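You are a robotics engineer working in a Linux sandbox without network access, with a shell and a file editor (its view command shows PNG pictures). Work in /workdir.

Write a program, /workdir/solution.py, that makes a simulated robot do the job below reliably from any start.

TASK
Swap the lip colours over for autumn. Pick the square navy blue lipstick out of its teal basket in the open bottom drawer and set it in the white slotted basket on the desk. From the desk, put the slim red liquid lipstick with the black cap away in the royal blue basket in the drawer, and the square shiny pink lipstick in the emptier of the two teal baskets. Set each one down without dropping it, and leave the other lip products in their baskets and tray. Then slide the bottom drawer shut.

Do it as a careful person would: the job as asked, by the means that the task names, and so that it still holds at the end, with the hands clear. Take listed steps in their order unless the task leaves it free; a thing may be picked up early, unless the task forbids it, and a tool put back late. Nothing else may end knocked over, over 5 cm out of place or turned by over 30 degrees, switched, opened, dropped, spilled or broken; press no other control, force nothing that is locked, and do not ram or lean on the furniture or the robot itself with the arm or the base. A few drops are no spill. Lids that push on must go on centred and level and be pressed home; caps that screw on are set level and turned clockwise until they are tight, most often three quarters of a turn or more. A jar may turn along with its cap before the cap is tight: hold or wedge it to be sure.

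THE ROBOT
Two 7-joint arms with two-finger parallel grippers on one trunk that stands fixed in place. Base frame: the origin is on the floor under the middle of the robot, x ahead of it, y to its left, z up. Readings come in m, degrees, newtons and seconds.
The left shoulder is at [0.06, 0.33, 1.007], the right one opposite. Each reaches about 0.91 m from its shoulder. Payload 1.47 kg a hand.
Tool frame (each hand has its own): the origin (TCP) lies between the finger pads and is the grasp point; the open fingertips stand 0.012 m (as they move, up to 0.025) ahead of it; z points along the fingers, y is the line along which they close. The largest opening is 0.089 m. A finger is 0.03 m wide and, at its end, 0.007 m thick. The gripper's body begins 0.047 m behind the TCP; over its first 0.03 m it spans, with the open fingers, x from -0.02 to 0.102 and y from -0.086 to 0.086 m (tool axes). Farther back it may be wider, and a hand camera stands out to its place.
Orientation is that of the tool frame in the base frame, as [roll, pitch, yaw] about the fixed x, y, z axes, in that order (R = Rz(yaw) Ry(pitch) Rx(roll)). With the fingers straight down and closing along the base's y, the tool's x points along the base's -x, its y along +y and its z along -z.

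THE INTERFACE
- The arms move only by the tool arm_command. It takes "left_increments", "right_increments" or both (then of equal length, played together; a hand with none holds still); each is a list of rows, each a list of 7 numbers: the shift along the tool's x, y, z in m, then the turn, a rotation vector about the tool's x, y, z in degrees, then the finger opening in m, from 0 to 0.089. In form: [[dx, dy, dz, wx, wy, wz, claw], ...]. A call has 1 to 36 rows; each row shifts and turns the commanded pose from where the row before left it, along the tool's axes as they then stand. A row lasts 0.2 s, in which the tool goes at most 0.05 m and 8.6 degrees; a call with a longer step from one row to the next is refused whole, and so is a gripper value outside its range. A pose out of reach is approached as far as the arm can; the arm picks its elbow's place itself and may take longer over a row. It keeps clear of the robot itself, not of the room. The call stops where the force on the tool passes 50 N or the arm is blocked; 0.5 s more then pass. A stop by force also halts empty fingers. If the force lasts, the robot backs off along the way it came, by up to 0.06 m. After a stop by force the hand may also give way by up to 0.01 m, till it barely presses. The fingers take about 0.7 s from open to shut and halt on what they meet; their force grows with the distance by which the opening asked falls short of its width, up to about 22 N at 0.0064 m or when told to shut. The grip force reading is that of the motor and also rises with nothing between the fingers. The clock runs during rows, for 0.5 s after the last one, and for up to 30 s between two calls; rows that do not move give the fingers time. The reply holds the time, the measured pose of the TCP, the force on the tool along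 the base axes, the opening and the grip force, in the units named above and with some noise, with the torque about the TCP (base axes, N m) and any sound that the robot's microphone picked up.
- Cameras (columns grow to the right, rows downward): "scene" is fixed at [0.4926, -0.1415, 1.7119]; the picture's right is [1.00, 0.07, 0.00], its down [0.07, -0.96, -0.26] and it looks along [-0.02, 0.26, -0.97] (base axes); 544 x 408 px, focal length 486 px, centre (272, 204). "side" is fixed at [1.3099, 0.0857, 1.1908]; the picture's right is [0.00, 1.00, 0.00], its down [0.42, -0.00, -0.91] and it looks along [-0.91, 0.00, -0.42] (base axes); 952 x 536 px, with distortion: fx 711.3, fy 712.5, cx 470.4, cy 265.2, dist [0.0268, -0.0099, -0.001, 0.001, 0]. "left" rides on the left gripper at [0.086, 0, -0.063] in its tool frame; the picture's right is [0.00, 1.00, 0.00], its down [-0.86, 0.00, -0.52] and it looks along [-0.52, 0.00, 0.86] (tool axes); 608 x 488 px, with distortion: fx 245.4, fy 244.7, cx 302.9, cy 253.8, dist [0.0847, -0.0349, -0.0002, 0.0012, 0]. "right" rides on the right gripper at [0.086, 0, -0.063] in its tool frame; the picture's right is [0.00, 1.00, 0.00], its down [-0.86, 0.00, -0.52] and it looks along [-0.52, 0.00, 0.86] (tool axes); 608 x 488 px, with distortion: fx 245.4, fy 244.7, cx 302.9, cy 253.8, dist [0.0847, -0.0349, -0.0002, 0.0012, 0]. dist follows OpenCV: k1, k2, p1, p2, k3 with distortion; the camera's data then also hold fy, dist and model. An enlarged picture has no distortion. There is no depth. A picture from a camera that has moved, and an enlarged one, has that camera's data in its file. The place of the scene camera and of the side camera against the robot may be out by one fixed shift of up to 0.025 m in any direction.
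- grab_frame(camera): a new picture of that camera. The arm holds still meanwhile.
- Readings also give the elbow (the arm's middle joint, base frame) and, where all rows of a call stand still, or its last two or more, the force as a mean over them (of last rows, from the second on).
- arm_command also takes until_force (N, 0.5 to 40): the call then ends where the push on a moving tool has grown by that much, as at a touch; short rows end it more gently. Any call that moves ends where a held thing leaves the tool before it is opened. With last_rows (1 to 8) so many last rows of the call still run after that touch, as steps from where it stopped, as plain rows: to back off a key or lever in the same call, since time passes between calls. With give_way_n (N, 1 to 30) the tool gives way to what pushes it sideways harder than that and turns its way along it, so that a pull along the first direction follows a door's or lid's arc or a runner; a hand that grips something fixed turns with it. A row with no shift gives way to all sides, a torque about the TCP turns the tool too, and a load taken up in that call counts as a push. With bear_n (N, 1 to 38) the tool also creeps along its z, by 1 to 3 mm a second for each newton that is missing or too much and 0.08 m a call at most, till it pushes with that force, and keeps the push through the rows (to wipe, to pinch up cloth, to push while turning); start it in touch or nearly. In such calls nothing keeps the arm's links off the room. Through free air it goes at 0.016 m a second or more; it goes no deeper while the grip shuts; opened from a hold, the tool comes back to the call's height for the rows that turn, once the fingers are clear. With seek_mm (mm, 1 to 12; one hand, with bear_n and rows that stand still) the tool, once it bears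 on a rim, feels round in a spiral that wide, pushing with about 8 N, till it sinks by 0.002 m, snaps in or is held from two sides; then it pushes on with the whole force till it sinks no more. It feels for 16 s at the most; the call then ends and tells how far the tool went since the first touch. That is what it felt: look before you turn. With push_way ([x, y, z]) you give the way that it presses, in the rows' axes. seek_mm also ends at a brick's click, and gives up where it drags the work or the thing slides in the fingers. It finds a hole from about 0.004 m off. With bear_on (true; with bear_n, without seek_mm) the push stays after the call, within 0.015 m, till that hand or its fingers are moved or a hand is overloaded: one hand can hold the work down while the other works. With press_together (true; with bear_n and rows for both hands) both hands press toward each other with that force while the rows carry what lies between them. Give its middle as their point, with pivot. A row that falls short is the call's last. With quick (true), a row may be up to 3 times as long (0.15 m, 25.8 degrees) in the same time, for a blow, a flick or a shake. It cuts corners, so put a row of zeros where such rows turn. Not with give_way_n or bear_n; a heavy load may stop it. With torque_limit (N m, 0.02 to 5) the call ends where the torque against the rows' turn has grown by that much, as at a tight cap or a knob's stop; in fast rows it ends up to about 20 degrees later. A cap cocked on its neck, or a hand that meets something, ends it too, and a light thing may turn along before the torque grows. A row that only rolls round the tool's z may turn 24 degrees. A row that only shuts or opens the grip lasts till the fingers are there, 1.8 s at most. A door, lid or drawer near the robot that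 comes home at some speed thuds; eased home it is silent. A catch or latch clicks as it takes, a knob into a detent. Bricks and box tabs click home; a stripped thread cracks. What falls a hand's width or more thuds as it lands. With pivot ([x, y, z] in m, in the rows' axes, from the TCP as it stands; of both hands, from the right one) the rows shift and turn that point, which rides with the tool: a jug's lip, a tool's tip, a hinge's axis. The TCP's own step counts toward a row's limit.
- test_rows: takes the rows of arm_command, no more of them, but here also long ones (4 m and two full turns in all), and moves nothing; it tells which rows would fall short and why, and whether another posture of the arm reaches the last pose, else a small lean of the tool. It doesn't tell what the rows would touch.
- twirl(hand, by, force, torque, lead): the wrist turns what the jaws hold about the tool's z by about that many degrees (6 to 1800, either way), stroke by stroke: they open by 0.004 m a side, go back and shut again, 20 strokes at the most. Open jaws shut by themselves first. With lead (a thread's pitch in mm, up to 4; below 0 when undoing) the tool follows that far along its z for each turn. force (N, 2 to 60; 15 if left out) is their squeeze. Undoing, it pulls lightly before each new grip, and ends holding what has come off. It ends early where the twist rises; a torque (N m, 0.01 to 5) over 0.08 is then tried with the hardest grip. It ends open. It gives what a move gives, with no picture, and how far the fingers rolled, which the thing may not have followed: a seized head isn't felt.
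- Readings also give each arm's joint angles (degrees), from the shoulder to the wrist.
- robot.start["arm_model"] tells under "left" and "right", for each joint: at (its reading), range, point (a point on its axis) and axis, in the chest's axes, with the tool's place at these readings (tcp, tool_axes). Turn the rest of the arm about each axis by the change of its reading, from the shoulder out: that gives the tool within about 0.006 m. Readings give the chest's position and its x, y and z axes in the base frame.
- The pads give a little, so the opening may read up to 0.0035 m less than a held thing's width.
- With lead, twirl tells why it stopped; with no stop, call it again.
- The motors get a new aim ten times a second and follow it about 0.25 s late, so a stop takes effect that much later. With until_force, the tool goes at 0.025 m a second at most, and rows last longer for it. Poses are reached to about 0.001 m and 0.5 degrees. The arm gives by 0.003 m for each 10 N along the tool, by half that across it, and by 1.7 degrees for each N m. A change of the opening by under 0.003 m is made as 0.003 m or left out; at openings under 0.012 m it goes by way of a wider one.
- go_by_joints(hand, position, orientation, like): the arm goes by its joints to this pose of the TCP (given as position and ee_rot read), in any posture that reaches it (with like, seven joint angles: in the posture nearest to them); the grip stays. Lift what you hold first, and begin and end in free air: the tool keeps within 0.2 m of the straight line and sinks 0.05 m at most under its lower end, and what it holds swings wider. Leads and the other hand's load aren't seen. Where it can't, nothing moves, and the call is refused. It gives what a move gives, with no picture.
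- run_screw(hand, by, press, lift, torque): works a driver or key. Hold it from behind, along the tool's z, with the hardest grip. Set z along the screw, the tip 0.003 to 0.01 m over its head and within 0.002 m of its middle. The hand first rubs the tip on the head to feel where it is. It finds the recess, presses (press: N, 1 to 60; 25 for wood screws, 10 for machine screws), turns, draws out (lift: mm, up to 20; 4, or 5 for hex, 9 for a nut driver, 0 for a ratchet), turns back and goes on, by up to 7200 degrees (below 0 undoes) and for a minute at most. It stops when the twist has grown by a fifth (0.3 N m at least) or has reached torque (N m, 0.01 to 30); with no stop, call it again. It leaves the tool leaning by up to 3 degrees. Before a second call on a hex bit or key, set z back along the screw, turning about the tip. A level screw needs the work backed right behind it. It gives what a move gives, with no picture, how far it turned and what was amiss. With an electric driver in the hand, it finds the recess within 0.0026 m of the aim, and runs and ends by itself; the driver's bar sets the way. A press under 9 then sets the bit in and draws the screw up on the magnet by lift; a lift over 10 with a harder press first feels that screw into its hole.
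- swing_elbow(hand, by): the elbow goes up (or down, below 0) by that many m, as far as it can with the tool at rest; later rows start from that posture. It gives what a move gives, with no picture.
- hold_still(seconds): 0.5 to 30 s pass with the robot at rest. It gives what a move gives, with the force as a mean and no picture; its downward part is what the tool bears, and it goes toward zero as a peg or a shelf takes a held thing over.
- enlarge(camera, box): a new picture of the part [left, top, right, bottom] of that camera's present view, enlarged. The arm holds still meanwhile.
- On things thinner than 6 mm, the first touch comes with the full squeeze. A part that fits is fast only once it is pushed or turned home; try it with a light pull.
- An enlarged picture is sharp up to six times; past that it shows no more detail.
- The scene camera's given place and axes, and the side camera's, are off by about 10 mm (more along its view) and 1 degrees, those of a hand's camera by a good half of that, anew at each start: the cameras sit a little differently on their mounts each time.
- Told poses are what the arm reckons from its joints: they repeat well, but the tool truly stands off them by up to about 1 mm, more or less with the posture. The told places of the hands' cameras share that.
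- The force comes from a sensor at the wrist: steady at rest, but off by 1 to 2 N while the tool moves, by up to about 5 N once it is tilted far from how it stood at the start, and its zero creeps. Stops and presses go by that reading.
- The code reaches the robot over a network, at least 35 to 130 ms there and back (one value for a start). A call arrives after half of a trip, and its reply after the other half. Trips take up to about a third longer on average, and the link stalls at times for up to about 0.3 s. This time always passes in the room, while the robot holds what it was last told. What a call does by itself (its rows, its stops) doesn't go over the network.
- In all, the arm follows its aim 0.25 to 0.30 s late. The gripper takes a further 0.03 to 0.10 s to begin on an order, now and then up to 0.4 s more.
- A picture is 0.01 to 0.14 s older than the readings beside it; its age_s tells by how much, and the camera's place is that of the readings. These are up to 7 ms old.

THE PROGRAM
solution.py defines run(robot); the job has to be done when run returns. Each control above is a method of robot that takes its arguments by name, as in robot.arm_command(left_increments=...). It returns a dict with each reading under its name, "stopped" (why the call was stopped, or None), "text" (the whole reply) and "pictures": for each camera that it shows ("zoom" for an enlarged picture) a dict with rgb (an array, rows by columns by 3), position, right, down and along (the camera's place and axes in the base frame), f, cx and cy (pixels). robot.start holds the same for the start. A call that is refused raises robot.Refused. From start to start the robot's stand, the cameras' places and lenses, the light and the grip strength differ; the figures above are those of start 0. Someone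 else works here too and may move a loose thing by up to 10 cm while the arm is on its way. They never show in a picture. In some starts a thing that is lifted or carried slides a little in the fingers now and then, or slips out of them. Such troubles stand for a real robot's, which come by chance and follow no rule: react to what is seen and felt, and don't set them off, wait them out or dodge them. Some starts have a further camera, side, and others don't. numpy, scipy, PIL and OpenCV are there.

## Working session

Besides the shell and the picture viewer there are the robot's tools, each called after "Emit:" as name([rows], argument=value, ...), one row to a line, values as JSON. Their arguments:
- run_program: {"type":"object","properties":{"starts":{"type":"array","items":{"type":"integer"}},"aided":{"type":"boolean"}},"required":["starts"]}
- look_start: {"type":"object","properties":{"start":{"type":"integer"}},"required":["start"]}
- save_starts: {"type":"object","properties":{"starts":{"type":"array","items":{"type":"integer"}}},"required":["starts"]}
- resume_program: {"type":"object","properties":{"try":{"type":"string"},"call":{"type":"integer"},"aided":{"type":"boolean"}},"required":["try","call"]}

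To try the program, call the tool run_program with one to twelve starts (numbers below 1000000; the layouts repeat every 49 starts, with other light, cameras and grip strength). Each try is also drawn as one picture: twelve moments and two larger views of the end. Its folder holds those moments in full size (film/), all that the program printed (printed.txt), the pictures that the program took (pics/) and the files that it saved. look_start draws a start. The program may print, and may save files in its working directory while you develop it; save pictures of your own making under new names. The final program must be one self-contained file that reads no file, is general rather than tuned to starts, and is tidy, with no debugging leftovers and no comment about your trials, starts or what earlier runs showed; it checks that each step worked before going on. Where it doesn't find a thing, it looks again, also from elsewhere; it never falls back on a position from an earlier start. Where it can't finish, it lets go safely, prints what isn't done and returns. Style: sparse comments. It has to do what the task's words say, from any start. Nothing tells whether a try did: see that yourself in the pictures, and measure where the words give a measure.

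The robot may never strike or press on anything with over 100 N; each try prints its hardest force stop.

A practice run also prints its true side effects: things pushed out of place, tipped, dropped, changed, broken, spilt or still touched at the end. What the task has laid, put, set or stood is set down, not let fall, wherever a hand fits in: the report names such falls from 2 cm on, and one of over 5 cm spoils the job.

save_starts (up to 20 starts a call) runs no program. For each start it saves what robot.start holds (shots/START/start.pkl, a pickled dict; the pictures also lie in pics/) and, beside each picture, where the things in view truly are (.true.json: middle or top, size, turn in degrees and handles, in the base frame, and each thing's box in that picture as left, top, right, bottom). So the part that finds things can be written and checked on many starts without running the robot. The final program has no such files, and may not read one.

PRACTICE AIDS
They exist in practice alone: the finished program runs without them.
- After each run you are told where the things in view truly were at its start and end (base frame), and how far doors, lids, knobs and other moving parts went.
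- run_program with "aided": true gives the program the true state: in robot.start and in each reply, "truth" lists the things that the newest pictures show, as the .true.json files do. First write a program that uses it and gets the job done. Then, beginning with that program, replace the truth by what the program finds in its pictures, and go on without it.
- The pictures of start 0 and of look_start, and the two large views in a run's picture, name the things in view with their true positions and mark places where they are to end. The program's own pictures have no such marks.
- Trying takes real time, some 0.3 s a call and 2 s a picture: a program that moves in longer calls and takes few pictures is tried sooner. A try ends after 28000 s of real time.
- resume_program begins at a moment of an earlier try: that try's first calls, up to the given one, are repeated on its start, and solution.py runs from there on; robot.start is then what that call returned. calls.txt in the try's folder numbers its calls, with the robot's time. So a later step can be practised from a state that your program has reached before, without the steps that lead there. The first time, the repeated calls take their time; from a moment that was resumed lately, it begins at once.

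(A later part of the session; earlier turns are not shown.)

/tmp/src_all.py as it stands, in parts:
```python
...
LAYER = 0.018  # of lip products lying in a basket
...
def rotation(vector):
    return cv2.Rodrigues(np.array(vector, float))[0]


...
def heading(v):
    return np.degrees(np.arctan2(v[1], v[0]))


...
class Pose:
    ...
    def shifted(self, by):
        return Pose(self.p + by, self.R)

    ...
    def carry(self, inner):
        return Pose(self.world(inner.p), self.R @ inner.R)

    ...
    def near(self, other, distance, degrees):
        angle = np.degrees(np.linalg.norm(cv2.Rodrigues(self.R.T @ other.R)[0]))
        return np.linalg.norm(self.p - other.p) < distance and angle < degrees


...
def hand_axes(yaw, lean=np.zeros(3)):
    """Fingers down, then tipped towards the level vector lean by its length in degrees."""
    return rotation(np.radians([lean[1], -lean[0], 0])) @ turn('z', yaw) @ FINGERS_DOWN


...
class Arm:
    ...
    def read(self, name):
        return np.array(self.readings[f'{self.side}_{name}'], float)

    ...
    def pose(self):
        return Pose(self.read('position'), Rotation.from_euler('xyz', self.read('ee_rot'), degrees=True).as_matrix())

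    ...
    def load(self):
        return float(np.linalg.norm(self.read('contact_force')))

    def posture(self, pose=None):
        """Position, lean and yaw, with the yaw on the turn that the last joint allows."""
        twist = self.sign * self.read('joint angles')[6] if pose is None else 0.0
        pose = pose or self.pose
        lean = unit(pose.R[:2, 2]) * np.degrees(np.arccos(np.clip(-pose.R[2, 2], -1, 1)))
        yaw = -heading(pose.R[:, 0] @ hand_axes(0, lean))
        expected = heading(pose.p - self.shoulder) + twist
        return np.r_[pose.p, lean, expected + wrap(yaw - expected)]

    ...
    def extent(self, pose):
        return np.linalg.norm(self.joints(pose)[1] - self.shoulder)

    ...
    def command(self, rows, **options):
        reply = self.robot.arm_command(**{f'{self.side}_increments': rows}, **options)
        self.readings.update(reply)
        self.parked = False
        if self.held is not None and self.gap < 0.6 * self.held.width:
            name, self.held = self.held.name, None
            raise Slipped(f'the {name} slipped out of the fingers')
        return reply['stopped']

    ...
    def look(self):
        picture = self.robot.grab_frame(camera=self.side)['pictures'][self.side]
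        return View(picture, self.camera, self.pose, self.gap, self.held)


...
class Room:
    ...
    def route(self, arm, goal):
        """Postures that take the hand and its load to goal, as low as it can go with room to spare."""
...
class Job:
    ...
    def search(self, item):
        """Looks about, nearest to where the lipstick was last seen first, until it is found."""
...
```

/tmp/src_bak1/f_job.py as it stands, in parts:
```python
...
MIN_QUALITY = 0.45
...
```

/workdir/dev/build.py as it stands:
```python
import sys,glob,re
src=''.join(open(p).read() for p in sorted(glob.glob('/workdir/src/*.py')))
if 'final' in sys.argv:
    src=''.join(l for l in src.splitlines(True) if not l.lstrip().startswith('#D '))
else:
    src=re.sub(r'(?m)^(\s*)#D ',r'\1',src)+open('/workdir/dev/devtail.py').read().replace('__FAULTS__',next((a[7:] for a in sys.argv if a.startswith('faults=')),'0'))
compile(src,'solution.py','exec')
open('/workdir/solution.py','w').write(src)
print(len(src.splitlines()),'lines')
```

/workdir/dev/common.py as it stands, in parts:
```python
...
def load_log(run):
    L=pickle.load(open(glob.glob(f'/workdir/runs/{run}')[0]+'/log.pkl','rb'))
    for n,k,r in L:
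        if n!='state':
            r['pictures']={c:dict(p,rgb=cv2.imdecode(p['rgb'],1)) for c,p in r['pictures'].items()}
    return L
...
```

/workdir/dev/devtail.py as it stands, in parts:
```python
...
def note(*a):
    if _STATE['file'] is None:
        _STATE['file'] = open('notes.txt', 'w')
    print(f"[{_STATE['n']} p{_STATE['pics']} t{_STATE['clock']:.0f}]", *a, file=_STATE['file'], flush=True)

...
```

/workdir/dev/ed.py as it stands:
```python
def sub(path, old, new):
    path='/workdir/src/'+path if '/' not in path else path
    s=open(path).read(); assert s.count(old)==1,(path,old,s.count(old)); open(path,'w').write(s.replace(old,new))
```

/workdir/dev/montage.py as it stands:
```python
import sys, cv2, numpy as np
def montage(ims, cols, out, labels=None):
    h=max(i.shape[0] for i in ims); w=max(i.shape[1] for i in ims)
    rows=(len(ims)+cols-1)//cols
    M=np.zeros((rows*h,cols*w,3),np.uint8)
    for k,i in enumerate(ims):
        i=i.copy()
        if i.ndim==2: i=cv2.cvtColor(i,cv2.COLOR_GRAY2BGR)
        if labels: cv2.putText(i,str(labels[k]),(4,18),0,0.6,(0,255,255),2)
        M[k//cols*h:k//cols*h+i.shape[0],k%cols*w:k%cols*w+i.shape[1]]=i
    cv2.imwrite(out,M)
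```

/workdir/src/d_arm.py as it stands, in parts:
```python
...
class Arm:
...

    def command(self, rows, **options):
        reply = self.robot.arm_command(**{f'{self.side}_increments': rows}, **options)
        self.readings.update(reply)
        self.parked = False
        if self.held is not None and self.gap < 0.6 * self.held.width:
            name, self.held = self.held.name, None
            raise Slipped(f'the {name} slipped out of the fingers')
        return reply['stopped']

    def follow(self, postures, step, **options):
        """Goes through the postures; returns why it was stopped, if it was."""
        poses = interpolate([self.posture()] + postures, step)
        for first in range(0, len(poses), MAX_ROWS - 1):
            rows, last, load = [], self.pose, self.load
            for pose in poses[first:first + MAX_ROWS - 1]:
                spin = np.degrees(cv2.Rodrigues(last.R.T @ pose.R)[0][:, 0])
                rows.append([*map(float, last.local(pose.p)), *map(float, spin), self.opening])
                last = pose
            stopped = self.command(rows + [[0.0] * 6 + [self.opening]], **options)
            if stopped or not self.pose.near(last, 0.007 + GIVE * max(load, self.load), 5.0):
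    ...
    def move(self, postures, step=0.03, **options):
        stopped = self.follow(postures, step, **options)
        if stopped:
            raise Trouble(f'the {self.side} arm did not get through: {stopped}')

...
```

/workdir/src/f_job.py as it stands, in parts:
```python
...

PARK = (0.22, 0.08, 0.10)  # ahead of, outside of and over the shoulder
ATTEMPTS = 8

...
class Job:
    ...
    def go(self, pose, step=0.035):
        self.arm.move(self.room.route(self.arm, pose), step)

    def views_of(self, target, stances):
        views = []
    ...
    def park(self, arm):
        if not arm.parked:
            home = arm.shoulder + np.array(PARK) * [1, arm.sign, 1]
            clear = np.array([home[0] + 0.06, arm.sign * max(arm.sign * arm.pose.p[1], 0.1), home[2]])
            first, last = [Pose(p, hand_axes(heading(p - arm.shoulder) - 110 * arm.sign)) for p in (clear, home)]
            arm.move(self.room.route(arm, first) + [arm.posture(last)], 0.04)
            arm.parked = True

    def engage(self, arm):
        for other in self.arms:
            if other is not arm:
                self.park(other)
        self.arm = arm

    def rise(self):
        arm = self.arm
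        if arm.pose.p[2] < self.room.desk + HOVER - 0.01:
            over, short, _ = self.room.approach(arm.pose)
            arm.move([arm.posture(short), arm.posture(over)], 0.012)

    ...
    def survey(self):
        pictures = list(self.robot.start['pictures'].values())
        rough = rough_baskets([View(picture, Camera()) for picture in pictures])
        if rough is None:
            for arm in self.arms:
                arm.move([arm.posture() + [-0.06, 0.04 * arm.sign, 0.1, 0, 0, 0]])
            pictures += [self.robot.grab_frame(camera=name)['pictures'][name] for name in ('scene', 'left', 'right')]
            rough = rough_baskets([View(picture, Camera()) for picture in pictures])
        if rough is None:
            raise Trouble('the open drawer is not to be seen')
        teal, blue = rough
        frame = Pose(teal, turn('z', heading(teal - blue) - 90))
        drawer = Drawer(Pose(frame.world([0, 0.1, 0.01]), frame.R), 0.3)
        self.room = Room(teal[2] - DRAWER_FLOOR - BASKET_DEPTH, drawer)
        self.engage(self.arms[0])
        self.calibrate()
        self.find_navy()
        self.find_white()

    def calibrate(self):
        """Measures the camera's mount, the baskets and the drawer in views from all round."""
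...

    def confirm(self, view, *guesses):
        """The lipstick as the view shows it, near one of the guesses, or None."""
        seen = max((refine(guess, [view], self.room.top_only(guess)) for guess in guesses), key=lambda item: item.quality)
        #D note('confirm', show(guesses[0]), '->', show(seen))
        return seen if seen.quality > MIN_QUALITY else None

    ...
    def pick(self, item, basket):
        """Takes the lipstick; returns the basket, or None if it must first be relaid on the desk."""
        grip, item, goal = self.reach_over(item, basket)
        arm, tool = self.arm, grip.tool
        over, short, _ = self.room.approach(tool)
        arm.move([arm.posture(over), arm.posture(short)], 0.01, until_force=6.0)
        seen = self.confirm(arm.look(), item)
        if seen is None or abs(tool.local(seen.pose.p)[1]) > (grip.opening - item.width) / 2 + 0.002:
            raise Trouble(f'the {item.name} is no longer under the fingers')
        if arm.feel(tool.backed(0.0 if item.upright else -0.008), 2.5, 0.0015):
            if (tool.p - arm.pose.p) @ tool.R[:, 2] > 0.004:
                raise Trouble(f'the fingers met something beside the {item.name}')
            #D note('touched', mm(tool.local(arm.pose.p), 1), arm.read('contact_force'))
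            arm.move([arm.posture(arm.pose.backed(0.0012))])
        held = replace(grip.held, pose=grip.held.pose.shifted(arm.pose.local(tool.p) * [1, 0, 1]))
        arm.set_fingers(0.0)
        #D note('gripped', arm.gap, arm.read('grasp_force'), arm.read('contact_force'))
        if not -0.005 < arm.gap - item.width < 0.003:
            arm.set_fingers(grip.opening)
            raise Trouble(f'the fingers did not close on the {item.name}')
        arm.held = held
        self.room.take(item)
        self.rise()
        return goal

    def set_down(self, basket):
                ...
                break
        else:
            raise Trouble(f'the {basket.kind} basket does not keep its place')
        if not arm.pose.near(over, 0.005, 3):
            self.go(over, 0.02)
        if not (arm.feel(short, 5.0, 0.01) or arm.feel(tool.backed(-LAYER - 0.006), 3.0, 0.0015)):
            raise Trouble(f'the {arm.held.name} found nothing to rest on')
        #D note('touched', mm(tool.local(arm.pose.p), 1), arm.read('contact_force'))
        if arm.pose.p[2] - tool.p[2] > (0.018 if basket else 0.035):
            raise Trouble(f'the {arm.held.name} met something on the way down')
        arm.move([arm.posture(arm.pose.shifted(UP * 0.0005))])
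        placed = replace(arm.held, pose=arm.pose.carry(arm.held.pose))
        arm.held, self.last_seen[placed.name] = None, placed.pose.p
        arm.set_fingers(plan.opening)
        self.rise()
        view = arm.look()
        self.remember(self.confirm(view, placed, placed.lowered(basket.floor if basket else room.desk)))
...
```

```bash
cd /workdir && grep -H "confirm" runs/009*/notes.txt runs/01[012]*/notes.txt | awk '{q=$NF; sub("q","",q); if (q<0.62) print}' | sed 's/runs.//; s/.notes.txt//' | cut -c1-140; echo; grep -H "recognise" runs/009*/notes.txt runs/01[012]*/notes.txt | python3 -c "
import sys,re,collections
d=collections.defaultdict(list)
for l in sys.stdin:
    m=re.search(r'(\d+_start\d+).*\[(\d+) p(\d+).*recognise (\w+).*?q([\d.]+)',l)
    if m and int(m[3])<=6: d[m[4]].append(float(m[5]))
for k,v in d.items(): print(k,sorted(v))"
```

```text
009_start13:[60 p22 t135] confirm L(493 -246.8 754.3) h89 q0.73 -> L(498 -239.8 754.3) h89 q0.39
009_start14:[49 p18 t108] confirm L(643.5 -247.8 754.3) h89 q0.67 -> L(650.1 -255.8 738.4) h88 q0.41
009_start15:[49 p18 t105] confirm L(542.1 -246.9 754.1) h89 q0.64 -> L(541.1 -247.7 738.1) h86 q0.56
009_start16:[49 p18 t103] confirm L(542.9 -146.5 755) h89 q0.71 -> L(549.9 -140 755) h88 q0.41
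009_start17:[60 p22 t134] confirm L(493.7 -246.5 753.4) h89 q0.70 -> L(499.2 -240.8 753.4) h88 q0.38
009_start18:[49 p18 t107] confirm L(643.3 -246.9 755.4) h89 q0.69 -> L(648.1 -242.1 755.4) h89 q0.41
009_start9:[62 p24 t131] confirm L(494.8 -245.8 754.1) h89 q0.69 -> L(497.7 -241.9 754.1) h87 q0.41
011_start19:[56 p20 t143] confirm L(509.3 144.2 728.2) h90 q0.84 -> L(509.4 138.3 728.2) h90 q0.56
011_start21:[76 p28 t191] confirm L(482.6 -95.6 765.7) h91 q0.63 -> L(482.6 -97.5 765.7) h91 q0.52
012_start23:[55 p19 t131] confirm U(521 171.9 752.6) h109 q0.52 -> U(407.2 94.4 752.6) h98 q0.00
012_start24:[37 p14 t86] confirm L(483.4 233.1 728.2) h101 q0.69 -> L(592.2 82.9 728.2) h175 q0.00
012_start24:[59 p21 t147] confirm U(544.4 257 753.2) h33 q0.64 -> U(374.7 471.9 753.2) h-31 q0.00
012_start26:[37 p14 t94] confirm L(567 141.1 726.7) h63 q0.71 -> L(612.5 63.8 726.7) h-97 q0.00
012_start26:[54 p22 t139] confirm L(609.6 140 726.7) h90 q0.89 -> L(609.7 141.9 726.7) h89 q0.52

navy [0.68, 0.7, 0.71, 0.72, 0.72, 0.72, 0.73, 0.73, 0.73, 0.73, 0.73, 0.74, 0.74, 0.74, 0.75, 0.75, 0.75, 0.75, 0.76, 0.77, 0.77, 0.77, 0.77]
red [0.64, 0.65, 0.65, 0.67, 0.69, 0.69, 0.7, 0.7, 0.71, 0.71, 0.71, 0.72, 0.72, 0.73, 0.73, 0.74, 0.77, 0.79, 0.79, 0.8, 0.84, 0.87]
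pink [0.64, 0.64, 0.66, 0.67, 0.69, 0.69, 0.7, 0.7, 0.7, 0.7, 0.71, 0.71, 0.71, 0.72, 0.73, 0.73, 0.74, 0.75, 0.76, 0.76, 0.77, 0.8]
```

```bash
cd /workdir && for r in 012_start23 012_start24 012_start25 011_start19 011_start20 011_start21; do echo == $r; sed -n '/\] push /,$p' runs/$r/notes.txt | grep -vE "TRUE (red|pink|nudes|blue|navy)" | cut -c1-140; done
```

```text
== 012_start23
[74 p25 t170] push right cost 4.4 p (503 26 771) lean [ 12. -42.] yaw 90 ext 0.586 open 0.000
[78 p25 t187]    TRUE lip drawer (600 -193 747) None None 0.3098
[78 p25 t187] drawer (0.1 -9.6 0.9) [ 3.6  6.  -3.7]
[79 p25 t199]    TRUE lip drawer (600 -466 747) None None 0.037
[80 p25 t200]    TRUE lip drawer (600 -491 747) None None 0.0121
[81 p25 t208]    TRUE lip drawer (600 -503 747) None None -0.0
[82 p25 t210]    stopped: stopped in row 8 (right hand): FELT
[82 p25 t210] drawer (-0.8 -319.3 0.1) [ 1.  -0.5 -1. ] 0.3190000000000001
[85 p25 t219] end; cpu 32
== 012_start24
[78 p27 t185] push left cost 2.8 p (516 127 770) lean [  0. -42.] yaw 90 ext 0.385 open 0.000
[81 p27 t200]    TRUE lip drawer (600 -94 747) None None 0.3088
[81 p27 t200] drawer (-0.1 -11 0.4) [-0.7  4.2  0.5]
[82 p27 t212]    TRUE lip drawer (600 -371 747) None None 0.0314
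[83 p27 t214]    TRUE lip drawer (600 -390 747) None None 0.0128
[84 p27 t221]    stopped: stopped in row 36 (left hand): FELT
[84 p27 t221]    TRUE lip drawer (600 -403 747) None None -0.0
[84 p27 t221] drawer (0.5 -319.6 -0.1) [-0.8  0.9  0.2] 0.3185000000000001
[87 p27 t233]    TRUE green basket (652 -500 948) -179.0 0 
[88 p27 t236] end; cpu 33
== 012_start25
[70 p23 t168] push right cost 4.0 p (454 26 771) lean [ 12. -42.] yaw 90 ext 0.558 open 0.000
[74 p23 t187]    TRUE lip drawer (550 -196 747) None None 0.307
[74 p23 t187] drawer (-0.2 -11.5 -1.1) [ 1.6  5.1 -1.9]
[75 p23 t199]    TRUE lip drawer (550 -475 747) None None 0.0277
[76 p23 t200]    TRUE lip drawer (550 -490 747) None None 0.013
[77 p23 t208]     heard thud
[77 p23 t208]    TRUE lip drawer (550 -503 747) None None -0.0
[78 p23 t210]    stopped: stopped in row 6 (right hand): FELT
[78 p23 t210] drawer (1.8 -318.3 0.7) [0.2 0.9 0.3] 0.3180000000000001
[81 p23 t219] end; cpu 32
== 011_start19
[98 p32 t250] push right cost 3.1 p (507 26 771) lean [ 12. -42.] yaw 90 ext 0.588 open 0.000
[101 p32 t264]    TRUE lip drawer (600 -195 747) None None 0.3083
[101 p32 t264] drawer (0.3 -11.2 0.7) [ 3.2  5.2 -5.3]
[102 p32 t277]    TRUE lip drawer (600 -472 747) None None 0.0306
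[103 p32 t278]    TRUE lip drawer (600 -490 747) None None 0.0127
[104 p32 t286]    TRUE lip drawer (600 -503 747) None None -0.0
[105 p32 t287]    stopped: stopped in row 3 (right hand): FELT
[105 p32 t287] drawer (0.8 -319.5 -0.6) [ 2.   1.2 -3.2] 0.3190000000000001
[108 p32 t296] end; cpu 40
== 011_start20
[91 p30 t224] push left cost 2.8 p (514 127 770) lean [  0. -42.] yaw 90 ext 0.383 open 0.000
[94 p30 t240]    TRUE lip drawer (600 -95 747) None None 0.3075
[94 p30 t240] drawer (0.4 -12.3 0.1) [-0.1  3.6  0.4]
[95 p30 t252]    TRUE lip drawer (600 -373 747) None None 0.0296
[96 p30 t253]    TRUE lip drawer (600 -389 747) None None 0.0134
[97 p30 t261]     heard thud
[97 p30 t261]    TRUE lip drawer (600 -403 747) None None -0.0
[98 p30 t263]    stopped: stopped in row 7 (left hand): FELT
[98 p30 t263] drawer (-0.1 -319.8 0.8) [-0.1  1.   0.5] 0.3185000000000001
[101 p30 t276]    TRUE green basket (652 -500 948) -179.0 0 
[102 p30 t279] end; cpu 39
== 011_start21
[116 p39 t281] push right cost 2.5 p (457 27 771) lean [ 12. -42.] yaw 90 ext 0.561 open 0.000
[119 p39 t292]    TRUE lip drawer (550 -192 747) None None 0.311
[119 p39 t292] drawer (0.1 -9.1 0.3) [ 1.8  7.9 -2.6]
[120 p39 t304]    TRUE lip drawer (550 -467 747) None None 0.0363
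[121 p39 t306]    TRUE lip drawer (550 -490 747) None None 0.0132
[122 p39 t314]    stopped: stopped in row 36 (right hand): FELT
[122 p39 t314]    TRUE lip drawer (550 -503 747) None None -0.0
[122 p39 t314] drawer (-0.1 -320.1 0.1) [0.5 1.4 0. ] 0.3190000000000001
[125 p39 t322] end; cpu 56
```

```bash
cd /workdir && python - <<'EOF'
import sys
sys.path.insert(0,'dev')
from ed import sub
sub('f_job.py', 'def confirm(self, view, *guesses):', 'def confirm(self, view, *guesses, least=MIN_QUALITY):')
sub('f_job.py', 'return seen if seen.quality > MIN_QUALITY else None', 'return seen if seen.quality > least else None')
sub('f_job.py', 'seen = self.confirm(arm.look(), item)\n        if seen is None or abs(', 'seen = self.confirm(arm.look(), item, least=MIN_QUALITY / 2)\n        if seen is None or abs(')
sub('f_job.py', '(0.018 if basket else 0.035)', '(LAYER if basket else 0.05)')
EOF
python dev/build.py faults=100
```

```text
1658 lines
```

Emit:
run_program(starts=[26,27,30,34], aided=true)

```text
start 26: the program ran to its end; ended at 271 s after 98 calls; force stops 0; side effects: none; picture: runs/013_start26/film.png
truly, at the start (base frame, m): navy-cased mocha lipstick middle [0.609, -0.098, 0.74], turned 163.0 degrees; white basket top [0.82, 0.2, 0.722], turned -90.0 degrees; red liquid lipstick middle [0.61, 0.156, 0.728], turned 180.0 degrees; blue basket top [0.643, -0.247, 0.73], turned 179.0 degrees; pink-cased rose lipstick middle [0.68, 0.16, 0.735], turned 180.0 degrees; nudes basket top [0.632, -0.083, 0.73], turned -179.0 degrees; lip drawer middle [0.7, -0.183, 0.747], slid to 0.32 (shut 0.0, open 0.32); beige concealer middle [0.61, -0.398, 0.928], turned 180.0 degrees; bronzer compact lid middle [0.685, -0.38, 0.93], turned to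 -0.0 degrees (shut 0.0, open 125.0); red liquid lipstick cap middle [0.61, 0.136, 0.728], turned 180.0 degrees; pink-cased rose lipstick cap middle [0.68, 0.16, 0.767], turned 180.0 degrees; hand mirror middle [0.7, -0.47, 1.026], turned -172.0 degrees; navy-cased mocha lipstick cap middle [0.599, -0.13, 0.74], turned 163.0 degrees; copper lip gloss middle [0.618, -0.237, 0.738], turned 177.0 degrees; copper lip gloss cap middle [0.617, -0.258, 0.738], turned 177.0 degrees; blue basket middle [0.643, -0.247, 0.756], turned 179.0 degrees
truly, at the end (base frame, m): navy-cased mocha lipstick middle [0.803, 0.2, 0.732], turned -90.0 degrees; white basket top [0.82, 0.2, 0.722], turned -90.0 degrees; red liquid lipstick middle [0.623, -0.582, 0.754], turned 7.0 degrees; pink-cased rose lipstick middle [0.624, -0.411, 0.745], turned -179.0 degrees; lip drawer middle [0.7, -0.503, 0.747], slid to -0.0 (shut 0.0, open 0.32); beige concealer middle [0.61, -0.398, 0.928], turned 180.0 degrees; hand mirror middle [0.7, -0.47, 1.026], turned -172.0 degrees; bronzer compact lid middle [0.685, -0.38, 0.93], turned to -0.0 degrees (shut 0.0, open 125.0)
truly, parts that move: lip drawer slides from 0 (shut) to 320 (open) mm: 320 at the start, -0 to 320 on the way, -0 at the end; bronzer compact lid turns from 0 (shut) to 125 (open) degrees: -0 at the start, -0 to -0 on the way, -0 at the end; clear-capped taupe lipstick sleeve turns from 0 (shut) to 540 (open) degrees: 0 at the start, 0 to 0 on the way, 0 at the end

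start 27: the program ran to its end; ended at 252 s after 97 calls; force stops 0; side effects: none; picture: runs/013_start27/film.png
truly, at the start (base frame, m): navy-cased mocha lipstick middle [0.509, -0.098, 0.74], turned 163.0 degrees; white basket top [0.72, 0.2, 0.722], turned -90.0 degrees; red liquid lipstick middle [0.51, 0.156, 0.728], turned 180.0 degrees; blue basket top [0.543, -0.247, 0.73], turned 179.0 degrees; pink-cased rose lipstick middle [0.58, 0.16, 0.735], turned 180.0 degrees; nudes basket top [0.532, -0.083, 0.73], turned -179.0 degrees; lip drawer middle [0.6, -0.183, 0.747], slid to 0.32 (shut 0.0, open 0.32); bronzer compact lid middle [0.585, -0.38, 0.93], turned to -0.0 degrees (shut 0.0, open 125.0); bronzer compact middle [0.585, -0.38, 0.924], turned 180.0 degrees; pink-cased rose lipstick cap middle [0.58, 0.16, 0.767], turned 180.0 degrees; hand mirror middle [0.6, -0.47, 1.026], turned -172.0 degrees; teal-cased black mascara middle [0.525, -0.401, 0.832], turned 180.0 degrees; navy-cased mocha lipstick cap middle [0.499, -0.13, 0.74], turned 163.0 degrees; red liquid lipstick cap middle [0.51, 0.136, 0.728], turned 180.0 degrees; blue basket middle [0.543, -0.247, 0.756], turned 179.0 degrees; copper lip gloss middle [0.518, -0.237, 0.738], turned 177.0 degrees
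truly, at the end (base frame, m): navy-cased mocha lipstick middle [0.705, 0.201, 0.732], turned -90.0 degrees; white basket top [0.72, 0.2, 0.722], turned -90.0 degrees; red liquid lipstick middle [0.547, -0.549, 0.747], turned 177.0 degrees; pink-cased rose lipstick middle [0.533, -0.41, 0.745], turned -179.0 degrees; lip drawer middle [0.6, -0.503, 0.747], slid to 0.0 (shut 0.0, open 0.32); hand mirror middle [0.6, -0.47, 1.026], turned -172.0 degrees; bronzer compact lid middle [0.585, -0.38, 0.93], turned to -0.0 degrees (shut 0.0, open 125.0); face drawer middle [0.6, -0.503, 0.939], slid to 0.0 (shut 0.0, open 0.32); comb middle [0.6, -0.62, 1.022], turned 174.0 degrees; pink-cased rose lipstick cap middle [0.533, -0.41, 0.777], turned -179.0 degrees; eye drawer middle [0.6, -0.503, 0.843], slid to 0.0 (shut 0.0, open 0.32); blush compact lid middle [0.675, -0.38, 0.93], turned to -0.0 degrees (shut 0.0, open 125.0); nudes basket middle [0.531, -0.404, 0.756], turned -179.0 degrees; green eyeshadow palette lid middle [0.635, -0.38, 0.834], turned to -0.0 degrees (shut 0.0, open 125.0)
truly, parts that move: lip drawer slides from 0 (shut) to 320 (open) mm: 320 at the start, -0 to 320 on the way, 0 at the end; bronzer compact lid turns from 0 (shut) to 125 (open) degrees: -0 at the start, -0 to -0 on the way, -0 at the end; clear-capped taupe lipstick sleeve turns from 0 (shut) to 540 (open) degrees: 0 at the start, 0 to 0 on the way, 0 at the end; face drawer slides from 0 (shut) to 320 (open) mm: 0 at the start, 0 to 0 on the way, 0 at the end; eye drawer slides from 0 (shut) to 320 (open) mm: 0 at the start, 0 to 0 on the way, 0 at the end; blush compact lid turns from 0 (shut) to 125 (open) degrees: -0 at the start, -0 to -0 on the way, -0 at the end; green eyeshadow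 palette lid turns from 0 (shut) to 125 (open) degrees: -0 at the start, -0 to -0 on the way, -0 at the end

start 30: the program ran to its end; ended at 142 s after 56 calls; force stops 0; side effects: none; picture: runs/013_start30/film.png
truly, at the start (base frame, m): navy-cased mocha lipstick middle [0.609, -0.098, 0.74], turned 163.0 degrees; white basket top [0.82, 0.2, 0.722], turned -90.0 degrees; red liquid lipstick middle [0.61, 0.156, 0.728], turned 180.0 degrees; blue basket top [0.643, -0.247, 0.73], turned 179.0 degrees; pink-cased rose lipstick middle [0.68, 0.16, 0.735], turned 180.0 degrees; nudes basket top [0.632, -0.083, 0.73], turned -179.0 degrees; lip drawer middle [0.7, -0.183, 0.747], slid to 0.32 (shut 0.0, open 0.32); red liquid lipstick cap middle [0.61, 0.136, 0.728], turned 180.0 degrees; pink-cased rose lipstick cap middle [0.68, 0.16, 0.767], turned 180.0 degrees; navy-cased mocha lipstick cap middle [0.599, -0.13, 0.74], turned 163.0 degrees; bronze-cased brown lipstick cap middle [0.631, -0.023, 0.739], turned 91.0 degrees; copper lip gloss middle [0.618, -0.237, 0.738], turned 177.0 degrees; blue basket middle [0.643, -0.247, 0.756], turned 179.0 degrees; slim gold-cased sand lipstick cap middle [0.624, -0.041, 0.737], turned 88.0 degrees; hand mirror middle [0.7, -0.47, 1.026], turned -172.0 degrees; copper lip gloss cap middle [0.617, -0.258, 0.738], turned 177.0 degrees
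truly, at the end (base frame, m): navy-cased mocha lipstick middle [0.803, 0.2, 0.732], turned -90.0 degrees; white basket top [0.82, 0.2, 0.722], turned -90.0 degrees; red liquid lipstick middle [0.61, 0.156, 0.728], turned 180.0 degrees; blue basket top [0.643, -0.247, 0.73], turned 179.0 degrees; pink-cased rose lipstick middle [0.68, 0.16, 0.735], turned 180.0 degrees; nudes basket top [0.632, -0.083, 0.73], turned -179.0 degrees; lip drawer middle [0.7, -0.183, 0.747], slid to 0.32 (shut 0.0, open 0.32); hand mirror middle [0.7, -0.47, 1.026], turned -172.0 degrees; contour palette lid middle [0.632, -0.61, 0.93], turned to -0.0 degrees (shut 0.0, open 125.0); violet-cased blue mascara middle [0.598, -0.574, 0.833], turned -179.0 degrees
truly, parts that move: lip drawer slides from 0 (shut) to 320 (open) mm: 320 at the start, 320 to 320 on the way, 320 at the end; clear-capped taupe lipstick sleeve turns from 0 (shut) to 540 (open) degrees: 0 at the start, 0 to 0 on the way, 0 at the end; contour palette lid turns from 0 (shut) to 125 (open) degrees: -0 at the start, -0 to -0 on the way, -0 at the end
Not done: putting the red liquid lipstick in the blue basket, putting the pink lipstick in the emptier teal basket, shutting the drawer (the red liquid lipstick could not be put in its place: the right arm did not get through: it fell short).

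start 34: the program ran to its end; ended at 231 s after 93 calls; force stops 0; side effects: none; picture: runs/013_start34/film.png
truly, at the start (base frame, m): navy-cased mocha lipstick middle [0.509, -0.098, 0.74], turned 163.0 degrees; white basket top [0.72, 0.2, 0.722], turned -90.0 degrees; red liquid lipstick middle [0.51, 0.156, 0.728], turned 180.0 degrees; blue basket top [0.543, -0.247, 0.73], turned 179.0 degrees; pink-cased rose lipstick middle [0.58, 0.16, 0.735], turned 180.0 degrees; nudes basket top [0.532, -0.083, 0.73], turned -179.0 degrees; lip drawer middle [0.6, -0.183, 0.747], slid to 0.32 (shut 0.0, open 0.32); beige concealer middle [0.51, -0.398, 0.928], turned 180.0 degrees; bronzer compact lid middle [0.585, -0.38, 0.93], turned to -0.0 degrees (shut 0.0, open 125.0); bronzer compact middle [0.585, -0.38, 0.924], turned 180.0 degrees; pink-cased rose lipstick cap middle [0.58, 0.16, 0.767], turned 180.0 degrees; beige concealer cap middle [0.51, -0.419, 0.928], turned 180.0 degrees; red liquid lipstick cap middle [0.51, 0.136, 0.728], turned 180.0 degrees; hand mirror middle [0.6, -0.47, 1.026], turned -172.0 degrees; teal-cased black mascara middle [0.525, -0.401, 0.832], turned 180.0 degrees; nude lip liner middle [0.498, -0.415, 0.828], turned 180.0 degrees
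truly, at the end (base frame, m): navy-cased mocha lipstick middle [0.705, 0.199, 0.732], turned -89.0 degrees; white basket top [0.72, 0.2, 0.722], turned -90.0 degrees; red liquid lipstick middle [0.55, -0.55, 0.749], turned 175.0 degrees; pink-cased rose lipstick middle [0.523, -0.402, 0.745], turned -179.0 degrees; lip drawer middle [0.6, -0.503, 0.747], slid to -0.0 (shut 0.0, open 0.32); beige concealer middle [0.51, -0.398, 0.928], turned 180.0 degrees; beige concealer cap middle [0.51, -0.419, 0.928], turned 180.0 degrees; hand mirror middle [0.6, -0.47, 1.026], turned -172.0 degrees; bronzer compact lid middle [0.585, -0.38, 0.93], turned to -0.0 degrees (shut 0.0, open 125.0); nude lip liner middle [0.498, -0.415, 0.828], turned 180.0 degrees; teal-cased black mascara middle [0.525, -0.401, 0.832], turned 180.0 degrees; face drawer middle [0.6, -0.503, 0.939], slid to 0.0 (shut 0.0, open 0.32); comb middle [0.6, -0.62, 1.022], turned 174.0 degrees; pink-cased rose lipstick cap middle [0.523, -0.402, 0.777], turned -179.0 degrees; eye drawer middle [0.6, -0.503, 0.843], slid to 0.0 (shut 0.0, open 0.32); blush compact lid middle [0.675, -0.38, 0.93], turned to -0.0 degrees (shut 0.0, open 125.0)
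truly, parts that move: lip drawer slides from 0 (shut) to 320 (open) mm: 320 at the start, -0 to 320 on the way, -0 at the end; bronzer compact lid turns from 0 (shut) to 125 (open) degrees: -0 at the start, -0 to -0 on the way, -0 at the end; clear-capped taupe lipstick sleeve turns from 0 (shut) to 540 (open) degrees: 0 at the start, 0 to 0 on the way, 0 at the end; face drawer slides from 0 (shut) to 320 (open) mm: 0 at the start, 0 to 0 on the way, 0 at the end; green eyeshadow palette lid turns from 0 (shut) to 125 (open) degrees: -0 at the start, -0 to -0 on the way, -0 at the end; eye drawer slides from 0 (shut) to 320 (open) mm: 0 at the start, 0 to 0 on the way, 0 at the end; blush compact lid turns from 0 (shut) to 125 (open) degrees: -0 at the start, -0 to -0 on the way, -0 at the end
```

```bash
cd /workdir && sed -n '/INJECT red/,$p' runs/013_start30/notes.txt | cut -c1-200; sed -n '36,60p' runs/013_start30/calls.txt | cut -c1-200
```

```text
[35 p13 t80] INJECT red liquid lipstick believed off by (11 -14 0)
[35 p13 t80] grip left cost 10.6 p (611 106 749) lean [14. 24.] yaw 60 ext 0.515 open 0.039 hold (7 -0 28)
[37 p14 t92] confirm L(620.7 123.1 727.4) h60 q0.74 -> L(609.8 138.1 727.4) h90 q0.75
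[37 p14 t92] grip right cost 7.6 p (610 139 747) lean [-0. 10.] yaw -90 ext 0.620 open 0.039 hold (4 0 19)
[47 p18 t123] calibrated right desk 0.7204 drawer (700 11 792) 0.0 travel 0.3173 ['(632 -83 784)', '(762 -87 784)', '(643 -246 784)'] cast [ 0.05 -0.11]
[48 p18 t128] trouble the right arm did not get through: it fell short
[49 p18 t129] trouble the right arm did not get through: it fell short
[50 p18 t130] trouble the right arm did not get through: it fell short
[51 p18 t132] trouble the right arm did not get through: it fell short
[52 p18 t133] trouble the right arm did not get through: it fell short
[53 p18 t134] trouble the right arm did not get through: it fell short
[54 p18 t135] trouble the right arm did not get through: it fell short
[55 p18 t136] trouble the right arm did not get through: it fell short
[56 p18 t142] end; cpu 35
36 92.2 s arm_command
37 92.3 s grab_frame
38 110.8 s arm_command
39 112.6 s arm_command
40 116.5 s arm_command
41 116.6 s grab_frame
42 118.7 s arm_command
43 118.8 s grab_frame
44 120.8 s arm_command
45 121.0 s grab_frame
46 123.4 s arm_command
47 123.5 s grab_frame
48 127.5 s arm_command
49 129.0 s arm_command
50 130.4 s arm_command
51 131.7 s arm_command
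52 132.7 s arm_command
53 134.0 s arm_command
54 134.8 s arm_command
55 135.7 s arm_command
56 141.7 s arm_command
```

```bash
cd /workdir/dev && cat > t23.py <<'EOF'
from common import *
L=load_log(sys.argv[1]); rd={}
for i,(n,k,r) in enumerate(L):
    if n=='state': continue
    prev=dict(rd); rd.update(r)
    if i>=int(sys.argv[2]) and i<=int(sys.argv[3]) and n=='arm_command':
        key=[x for x in k if x.endswith('increments')][0]; s=key.split('_')[0]
        a=Arm(None,s,prev); P=a.pose
        for row in k[key]: P=P.carry(Pose(np.array(row[:3]),rotation(np.radians(row[3:6]))))
        b=Arm(None,s,rd)
        print(i,s,len(k[key]),'goal',(P.p*1000).round(),b.posture(P)[3:].round(),'ext %.3f'%b.extent(P),'got',(b.pose.p*1000).round(),b.posture()[3:].round(),'J',b.read('joint angles').round(),r['stopped'])
        if len(sys.argv)>4: print('   ',r['text'][:300].replace('\n',' | '))
EOF
python t23.py 013_start30 36 57
```

```text
36 left 13 goal [606.  98. 860.] [14. 24. 60.] ext 0.519 got [606.  99. 860.] [14. 24. 59.] J [ 87.  71. -81.  95.  46.  66.  62.] None
38 left 36 goal [ 318.  216. 1107.] [   0.   -0. -127.] ext 0.403 got [ 317.  215. 1107.] [  -0.   -0. -127.] J [ 148.   49. -148.  125.   24.   99. -133.] None
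39 left 6 goal [ 280.  410. 1107.] [  0.   0. -90.] ext 0.381 got [ 279.  410. 1107.] [  0.  -0. -90.] J [ 132.   49. -165.  131.   12.   97. -127.] None
40 right 16 goal [ 668. -110.  978.] [  9.   3. 145.] ext 0.566 got [ 668. -109.  979.] [  9.   3. 145.] J [ 159.  -42. -118.   79.  -41.   71. -103.] None
42 right 7 goal [ 668. -110.  948.] [ 11.   4. 105.] ext 0.546 got [ 668. -110.  947.] [ 12.   4. 105.] J [ 159.  -39. -124.   87.  -38.   60.  -64.] None
44 right 7 goal [ 670. -109.  969.] [ 9.  3. 65.] ext 0.564 got [ 669. -109.  969.] [ 9.  3. 65.] J [ 165.  -37. -130.   80.  -31.   66.  -28.] None
46 right 9 goal [ 670. -109.  969.] [ 9.  3. 10.] ext 0.564 got [ 670. -109.  968.] [10.  4. 10.] J [ 165.  -37. -130.   81.  -32.   65.   28.] None
48 right 16 goal [610. 135. 860.] [ -0.  10. -90.] ext 0.624 got [629.  58. 893.] [  3.   8. -59.] J [175. -77. -90.  65. -77.  87. 120.] None
49 right 16 goal [603.  74. 986.] [ 8.  6. 47.] ext 0.597 got [624.  60. 914.] [  4.   7. -34.] J [176. -72. -94.  66. -72.  86.  96.] None
50 right 13 goal [603.  74. 986.] [ 8.  6. 47.] ext 0.597 got [619.  62. 933.] [  5.   7. -14.] J [176. -70. -93.  66. -71.  87.  76.] None
51 right 10 goal [603.  74. 986.] [ 8.  6. 47.] ext 0.597 got [618.  63. 945.] [ 6.  7. -1.] J [175. -68. -94.  67. -70.  86.  64.] None
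52 right 8 goal [603.  74. 986.] [ 8.  6. 47.] ext 0.597 got [615.  64. 951.] [7. 7. 6.] J [175. -67. -93.  67. -71.  87.  57.] None
53 right 7 goal [603.  74. 986.] [ 8.  6. 47.] ext 0.597 got [613.  64. 963.] [ 7.  7. 19.] J [175. -67. -92.  67. -71.  88.  44.] None
54 right 5 goal [603.  74. 986.] [ 8.  6. 47.] ext 0.597 got [613.  63. 966.] [ 7.  7. 22.] J [175. -65. -94.  67. -69.  87.  40.] None
55 right 5 goal [603.  74. 986.] [ 8.  6. 47.] ext 0.597 got [611.  64. 968.] [ 7.  7. 25.] J [175. -65. -93.  68. -70.  87.  38.] None
56 right 27 goal [ 280. -410. 1107.] [ 0.  0. 90.] ext 0.381 got [ 283. -411. 1109.] [ 0. -0. 90.] J [ 96. -88. -26. 122. -42. 138. -28.] None
```

```bash
cd /workdir/dev && cat > t24.py <<'EOF'
from common import *
runs=sorted(os.path.basename(p) for p in glob.glob('/workdir/runs/0*') if os.path.exists(p+'/log.pkl'))
first=True
for run in runs:
    if run<'009': continue
    L=pickle.load(open(f'/workdir/runs/{run}/log.pkl','rb'))
    st=L[0][2]; M=st['arm_model']
    if first:
        first=False
        for s in ('left','right'): print(s,json.dumps(M[s])[:1500])
    out=[]
    for s in ('left','right'):
        js=M[s]['joints'] if isinstance(M[s],dict) else M[s]
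        R=np.array([j['range'] for j in js])
        J=np.array([r[s+'_joint angles'] for n,k,r in L if s+'_joint angles' in r])
        m=np.minimum(J-R[:,0],R[:,1]-J)
        out.append(s[0]+' start '+str(J[0].round().astype(int))+' margin '+' '.join(f'{m[:,j].min():.0f}' for j in range(7)))
    print(run,' | '.join(out))
EOF
python t24.py
```

```text
left {"at": [76.79, -21.64, -53.14, 122.22, -18.06, 72.02, -148.64], "range": [[-175.0, 175.0], [-116.0, 118.0], [-175.0, 175.0], [-3.0, 181.0], [-175.0, 175.0], [-95.0, 178.0], [-175.0, 175.0]], "point": [[0.06, 0.33, 0.0], [0.06, 0.33, 0.0], [0.0353, 0.4352, 0.2724], [0.0829, 0.4163, 0.284], [0.3928, 0.2551, 0.2484], [0.3928, 0.2551, 0.2484], [0.4577, 0.2154, 0.1514]], "axis": [[0.0, 0.0, -1.0], [0.9735, 0.2285, 0.0], [0.0843, -0.359, -0.9295], [0.414, 0.8611, -0.295], [-0.8117, 0.4959, 0.3084], [0.5213, 0.8534, -0.0002], [-0.0002, 0.0003, 1.0]], "slides": [false, false, false, false, false, false, false], "tcp": [0.4577, 0.2154, 0.0016], "tool_axes": [[-1.0, 0.001, -0.0002], [0.001, 1.0, -0.0003], [0.0002, -0.0003, -1.0]]}
right {"at": [65.69, -22.5, -36.55, 119.68, -13.51, 79.03, -146.22], "range": [[-175.0, 175.0], [-116.0, 118.0], [-175.0, 175.0], [-3.0, 181.0], [-175.0, 175.0], [-95.0, 178.0], [-175.0, 175.0]], "point": [[0.06, -0.33, 0.0], [0.06, -0.33, 0.0], [0.0138, -0.4322, 0.2707], [0.0584, -0.4096, 0.2868], [0.3595, -0.2291, 0.2956], [0.3595, -0.2291, 0.2956], [0.4226, -0.1868, 0.1986]], "axis": [[0.0, 0.0, 1.0], [-0.9113, 0.4117, 0.0], [-0.1576, -0.3488, 0.9239], [-0.5055, 0.8322, 0.2279], [0.815, 0.5472, -0.1903], [-0.5577, 0.8301, -0.0015], [0.0008, -0.0013, -1.0]], "slides": [false, false, false, false, false, false, false], "tcp": [0.4227, -0.187, 0.0488], "tool_axes": [[-1.0, -0.0019, -0.0008], [-0.0019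, 1.0, -0.0013], [0.0008, -0.0013, -1.0]]}Traceback (most recent call last):
  File "/workdir/dev/t24.py", line 13, in <module>
    js=M[s]['joints'] if isinstance(M[s],dict) else M[s]
       ~~~~^^^^^^^^^^
KeyError: 'joints'
```

```bash
cd /workdir/dev && cat > t24.py <<'EOF'
from common import *
runs=sorted(os.path.basename(p) for p in glob.glob('/workdir/runs/0*') if os.path.exists(p+'/log.pkl'))
for run in runs:
    if run<'009': continue
    L=pickle.load(open(f'/workdir/runs/{run}/log.pkl','rb'))
    st=L[0][2]; M=st['arm_model']
    out=[]
    for s in ('left','right'):
        R=np.array(M[s]['range'])
        J=np.array([r[s+'_joint angles'] for n,k,r in L if s+'_joint angles' in r])
        m=np.minimum(J-R[:,0],R[:,1]-J)
        out.append(s[0]+' '+' '.join(f'{x:4.0f}' for x in J[0][:3])+' margin '+' '.join(f'{m[:,j].min():3.0f}' for j in range(7)))
    print(f'{run:17}',' | '.join(out))
EOF
python t24.py
```

```text
009_start10       l   77  -22  -53 margin  43  37  10  50 106  81  26 | r   66  -22  -37 margin 109  43 117  51 112  70  29
009_start12       l   30  -24  -18 margin  83  60  93  44  94  78  10 | r   83  -18  -50 margin  92  56 125  52 150  72  33
009_start13       l   70  -16  -38 margin  23  34  10  50 110  81  29 | r   66  -22  -38 margin  87  46 120  37 139  63  29
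009_start14       l   48  -11  -19 margin  91  44 128  50  81  69  25 | r   66  -26  -38 margin 110  61 137  51 154  76  29
009_start15       l   50  -14  -23 margin 105  56 114  52 108  72  24 | r   65  -30  -38 margin 110  61 137  48 120  76  30
009_start16       l   82  -35  -58 margin  -0  27  33  48  90  40  23 | r   42   -8  -13 margin 133  65 157  50 161  80  25
009_start17       l   80  -19  -56 margin  24  31  10  50 107  81  26 | r   96  -27  -62 margin  19  48  42  35 131  65  34
009_start18       l   46   -9  -18 margin 102  43 129  50  83  72  25 | r   64  -31  -38 margin 111  61 137  51 155  77  30
009_start8        l   52  -26  -39 margin  80  50  84  48  80  70  14 | r   43  -13   -4 margin 132  65 157  50 161  80  34
009_start9        l  -10    8   23 margin 138  66 146  51 158  79   9 | r   94  -37  -64 margin  20  49  10  35 121  70  39
010_start20417    l   48  -12  -22 margin 116  40 121  42  95  76  24 | r   66  -16  -36 margin 109  60 139  51 154  76  28
010_start305522   l   66  -26  -38 margin  90  48  94  54  97  66  29 | r  -63   28   87 margin  40  52  24  46 143  67  29
010_start640128   l   73  -25  -42 margin  89  47  93  50  95  64  31 | r   66  -22  -36 margin 109  61 139  48 120  76  29
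010_start731      l   73  -24  -43 margin  90  44  94  53  98  62  32 | r   67  -14  -38 margin 108  60 137  47 121  76  28
010_start88003    l   -6   11   27 margin 127  62 147  49 128  83  18 | r   91  -34  -59 margin  84  55 116  47 128  72  34
010_start9150     l   17   -1    5 margin 124  60 146  51 152  76  16 | r   74  -43  -42 margin  83  44 104  43 133  61  36
011_start19       l   82  -34  -47 margin  32  37  11  50 108  79  37 | r   66  -23  -38 margin  96  52 125  50 120  69  29
011_start20       l   51  -36  -29 margin  79  52  84  47  86  70  24 | r   53  -22  -18 margin 122  64 154  46 158  79  34
011_start21       l   50  -14  -23 margin 102  48 121  54 118  64  24 | r   90  -40  -60 margin  44  54  11  39 121  70  39
011_start22       l   52  -16  -24 margin   5  44  41  52 130  61  25 | r   76  -23  -56 margin  99  42 113  51 108  68  22
012_start23       l   37  -10  -11 margin 107  56 115  52 109  72  23 | r   66  -20  -36 margin 109  58 139  51 119  76  29
012_start24       l   86  -32  -62 margin  -0  52  31  43  89  72  30 | r   54  -19  -18 margin 122  64 154  46 158  79  34
012_start25       l   62  -14  -32 margin  70  48  82  45  95  66  27 | r   66  -24  -38 margin 109  61 137  43 116  76  29
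012_start26       l   48  -11  -19 margin 119  51 125  51 123  71  24 | r   65  -30  -37 margin 102  44 114  51 113  64  30
013_start26       l   48  -11  -19 margin 122  42 130  47  99  77  24 | r   65  -30  -37 margin 110  43 118  51 113  69  30
013_start27       l   47   -9  -18 margin 116  49 126  53 125  66  25 | r   66  -21  -36 margin  93  47 121  49 142  64  29
013_start30       l   82  -11  -57 margin  27  46  10  50 107  79  25 | r   96  -29  -63 margin  -1  28  45  52  98  40  36
013_start34       l   48  -11  -19 margin 102  60 103  51 127  75  25 | r   66  -21  -36 margin 102  52 129  49 138  68  28
```

```bash
cd /workdir/dev && cat > t25.py <<'EOF'
from common import *
L=pickle.load(open('/workdir/runs/013_start30/log.pkl','rb')); st=L[0][2]
def fk(s,J):
    M=st['arm_model'][s]; T=Pose(np.zeros(3),np.eye(3))
    for a,p,ax,j in zip(M['at'],M['point'],M['axis'],J):
        R=rotation(np.array(ax)*np.radians(j-a)); T=T.carry(Pose(np.array(p)-R@p,R))
    return T.carry(Pose(np.array(M['tcp']),np.array(M['tool_axes']).T)).shifted(np.array(st['chest position']))
for s in ('left','right'):
    a=Arm(None,s,st); home=a.shoulder+np.array([0.22,0.08,0.12])*[1,a.sign,1]; P=Pose(home,hand_axes(heading(home-a.shoulder)-110*a.sign))
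    f=lambda J:np.r_[(fk(s,J).p-P.p)*1000,(fk(s,J).R-P.R).ravel()*100,J[2]]
    r=least_squares(f,[-20,-25,0,130,0,75,-110]); print(s,r.x,r.cost)
    for J0 in ([148,49,-148,125,24,99,-133],[96,-35,-63,120,-20,85,-140],[96,-88,-26,122,-42,138,-28]):
        print('  ',[tuple((fk(s,np.array(J0)+t*(r.x-J0)).p*1000).round().astype(int).tolist()) for t in np.linspace(0,1,5)])
EOF
python t25.py
```

```text
left [ -20.   -45.2    0.   127.4    0.    97.8 -110. ] 7.832243065859894e-09
   [(315, 214, 1106), (338, 298, 959), (323, 325, 932), (324, 365, 1016), (280, 410, 1127)]
   [(405, 188, 1014), (394, 274, 1063), (360, 343, 1101), (317, 386, 1124), (280, 410, 1127)]
   [(284, 411, 1111), (222, 416, 1153), (203, 389, 1168), (231, 376, 1158), (280, 410, 1127)]
right [ -20.   -45.2   -0.   127.4    0.    97.7 -110. ] 8.58487484614411e-08
   [(315, -215, 1106), (338, -299, 959), (323, -325, 932), (324, -365, 1016), (280, -410, 1127)]
   [(405, -188, 1014), (394, -274, 1063), (360, -343, 1101), (317, -387, 1124), (280, -410, 1127)]
   [(284, -411, 1111), (222, -417, 1153), (203, -389, 1168), (231, -376, 1158), (280, -410, 1127)]
```

```bash
cd /workdir && python - <<'EOF'
import sys
sys.path.insert(0,'dev')
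from ed import sub
sub('d_arm.py', '''    def command(self, rows, **options):
        reply = self.robot.arm_command(**{f'{self.side}_increments': rows}, **options)
        self.readings.update(reply)
''', '''    def command(self, rows, **options):
        return self.check(self.robot.arm_command(**{f'{self.side}_increments': rows}, **options))

    def go_by_joints(self, pose, like):
        """Returns whether the arm got to pose, in the posture nearest to the joint angles like."""
        angles = Rotation.from_matrix(pose.R).as_euler('xyz', degrees=True)
        try:
            self.check(self.robot.go_by_joints(hand=self.side, position=pose.p.tolist(),
                                               orientation=angles.tolist(), like=list(like)))
        except self.robot.Refused:
            #D note('by joints refused', self.read('joint angles'))
            return False
        #D note('by joints', self.read('joint angles'))
        return self.pose.near(pose, 0.01, 5.0)

    def check(self, reply):
        """Takes in the readings of a move; returns why it was stopped, if it was."""
        self.readings.update(reply)
''')
sub('f_job.py', '''PARK = (0.22, 0.08, 0.10)  # ahead of, outside of and over the shoulder
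''', '''PARK = (0.22, 0.08, 0.12)  # ahead of, outside of and over the shoulder
PARK_JOINTS = (-20, -45, 0, 127, 0, 98, -110)  # elbow up, far from all limits
''')
sub('f_job.py', '''        self.arm.move(self.room.route(self.arm, pose), step)

''', '''        """Goes to pose by a free way; an arm that gets stuck starts afresh from its parking posture."""
        if self.arm.follow(self.room.route(self.arm, pose), step):
            #D note('stuck', self.arm.read('joint angles'))
            self.rise()
            self.park(self.arm)
            self.arm.move(self.room.route(self.arm, pose), step)

''')
sub('f_job.py', '''            first, last = [Pose(p, hand_axes(heading(p - arm.shoulder) - 110 * arm.sign)) for p in (clear, home)]
            arm.move(self.room.route(arm, first) + [arm.posture(last)], 0.04)
''', '''            first, last = [Pose(p, hand_axes(heading(p - arm.shoulder) + PARK_JOINTS[6] * arm.sign))
                           for p in (clear, home)]
            arm.move(self.room.route(arm, first), 0.04)
            if not arm.go_by_joints(last, PARK_JOINTS):
                arm.move([arm.posture(last)], 0.04)
''')
sub('f_job.py', '''        self.engage(self.arms[0])
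        self.calibrate()
''', '''        for arm in self.arms:
            self.park(arm)
        self.calibrate()
''')
EOF
python dev/build.py faults=100; python - <<'EOF'
import pickle,glob,numpy as np
rows=[]
for p in glob.glob('/workdir/shots/*/start.pkl'):
    s=pickle.load(open(p,'rb')); rows.append((int(p.split('/')[-2]),np.round(s['left_joint angles'][:3]).astype(int).tolist(),np.round(s['right_joint angles'][:3]).astype(int).tolist()))
for r in sorted(rows):
    if abs(r[1][2])>48 or abs(r[2][2])>55: print(r)
EOF
```

```text
1683 lines
(5, [40, -9, -12], [89, -18, -68])
(7, [46, -9, -18], [111, -30, -83])
(9, [-10, 8, 23], [94, -37, -64])
(10, [77, -22, -53], [66, -22, -37])
(16, [82, -35, -58], [42, -8, -13])
(17, [80, -19, -56], [96, -27, -62])
(21, [50, -14, -23], [90, -40, -60])
(22, [52, -16, -24], [76, -23, -56])
(24, [86, -32, -62], [54, -19, -18])
(28, [88, -28, -69], [52, -21, -16])
(30, [82, -11, -57], [96, -29, -63])
(39, [70, -18, -42], [-54, 27, 78])
(40, [28, -4, 3], [85, -38, -60])
(44, [127, -37, -94], [73, -46, -41])
(48, [72, -26, -43], [100, -30, -68])
(51, [75, -18, -48], [89, -41, -58])
(98, [97, -49, -52], [47, -8, -18])
(1000, [84, -35, -49], [38, -11, 1])
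(500001, [71, -19, -42], [95, -33, -69])
```

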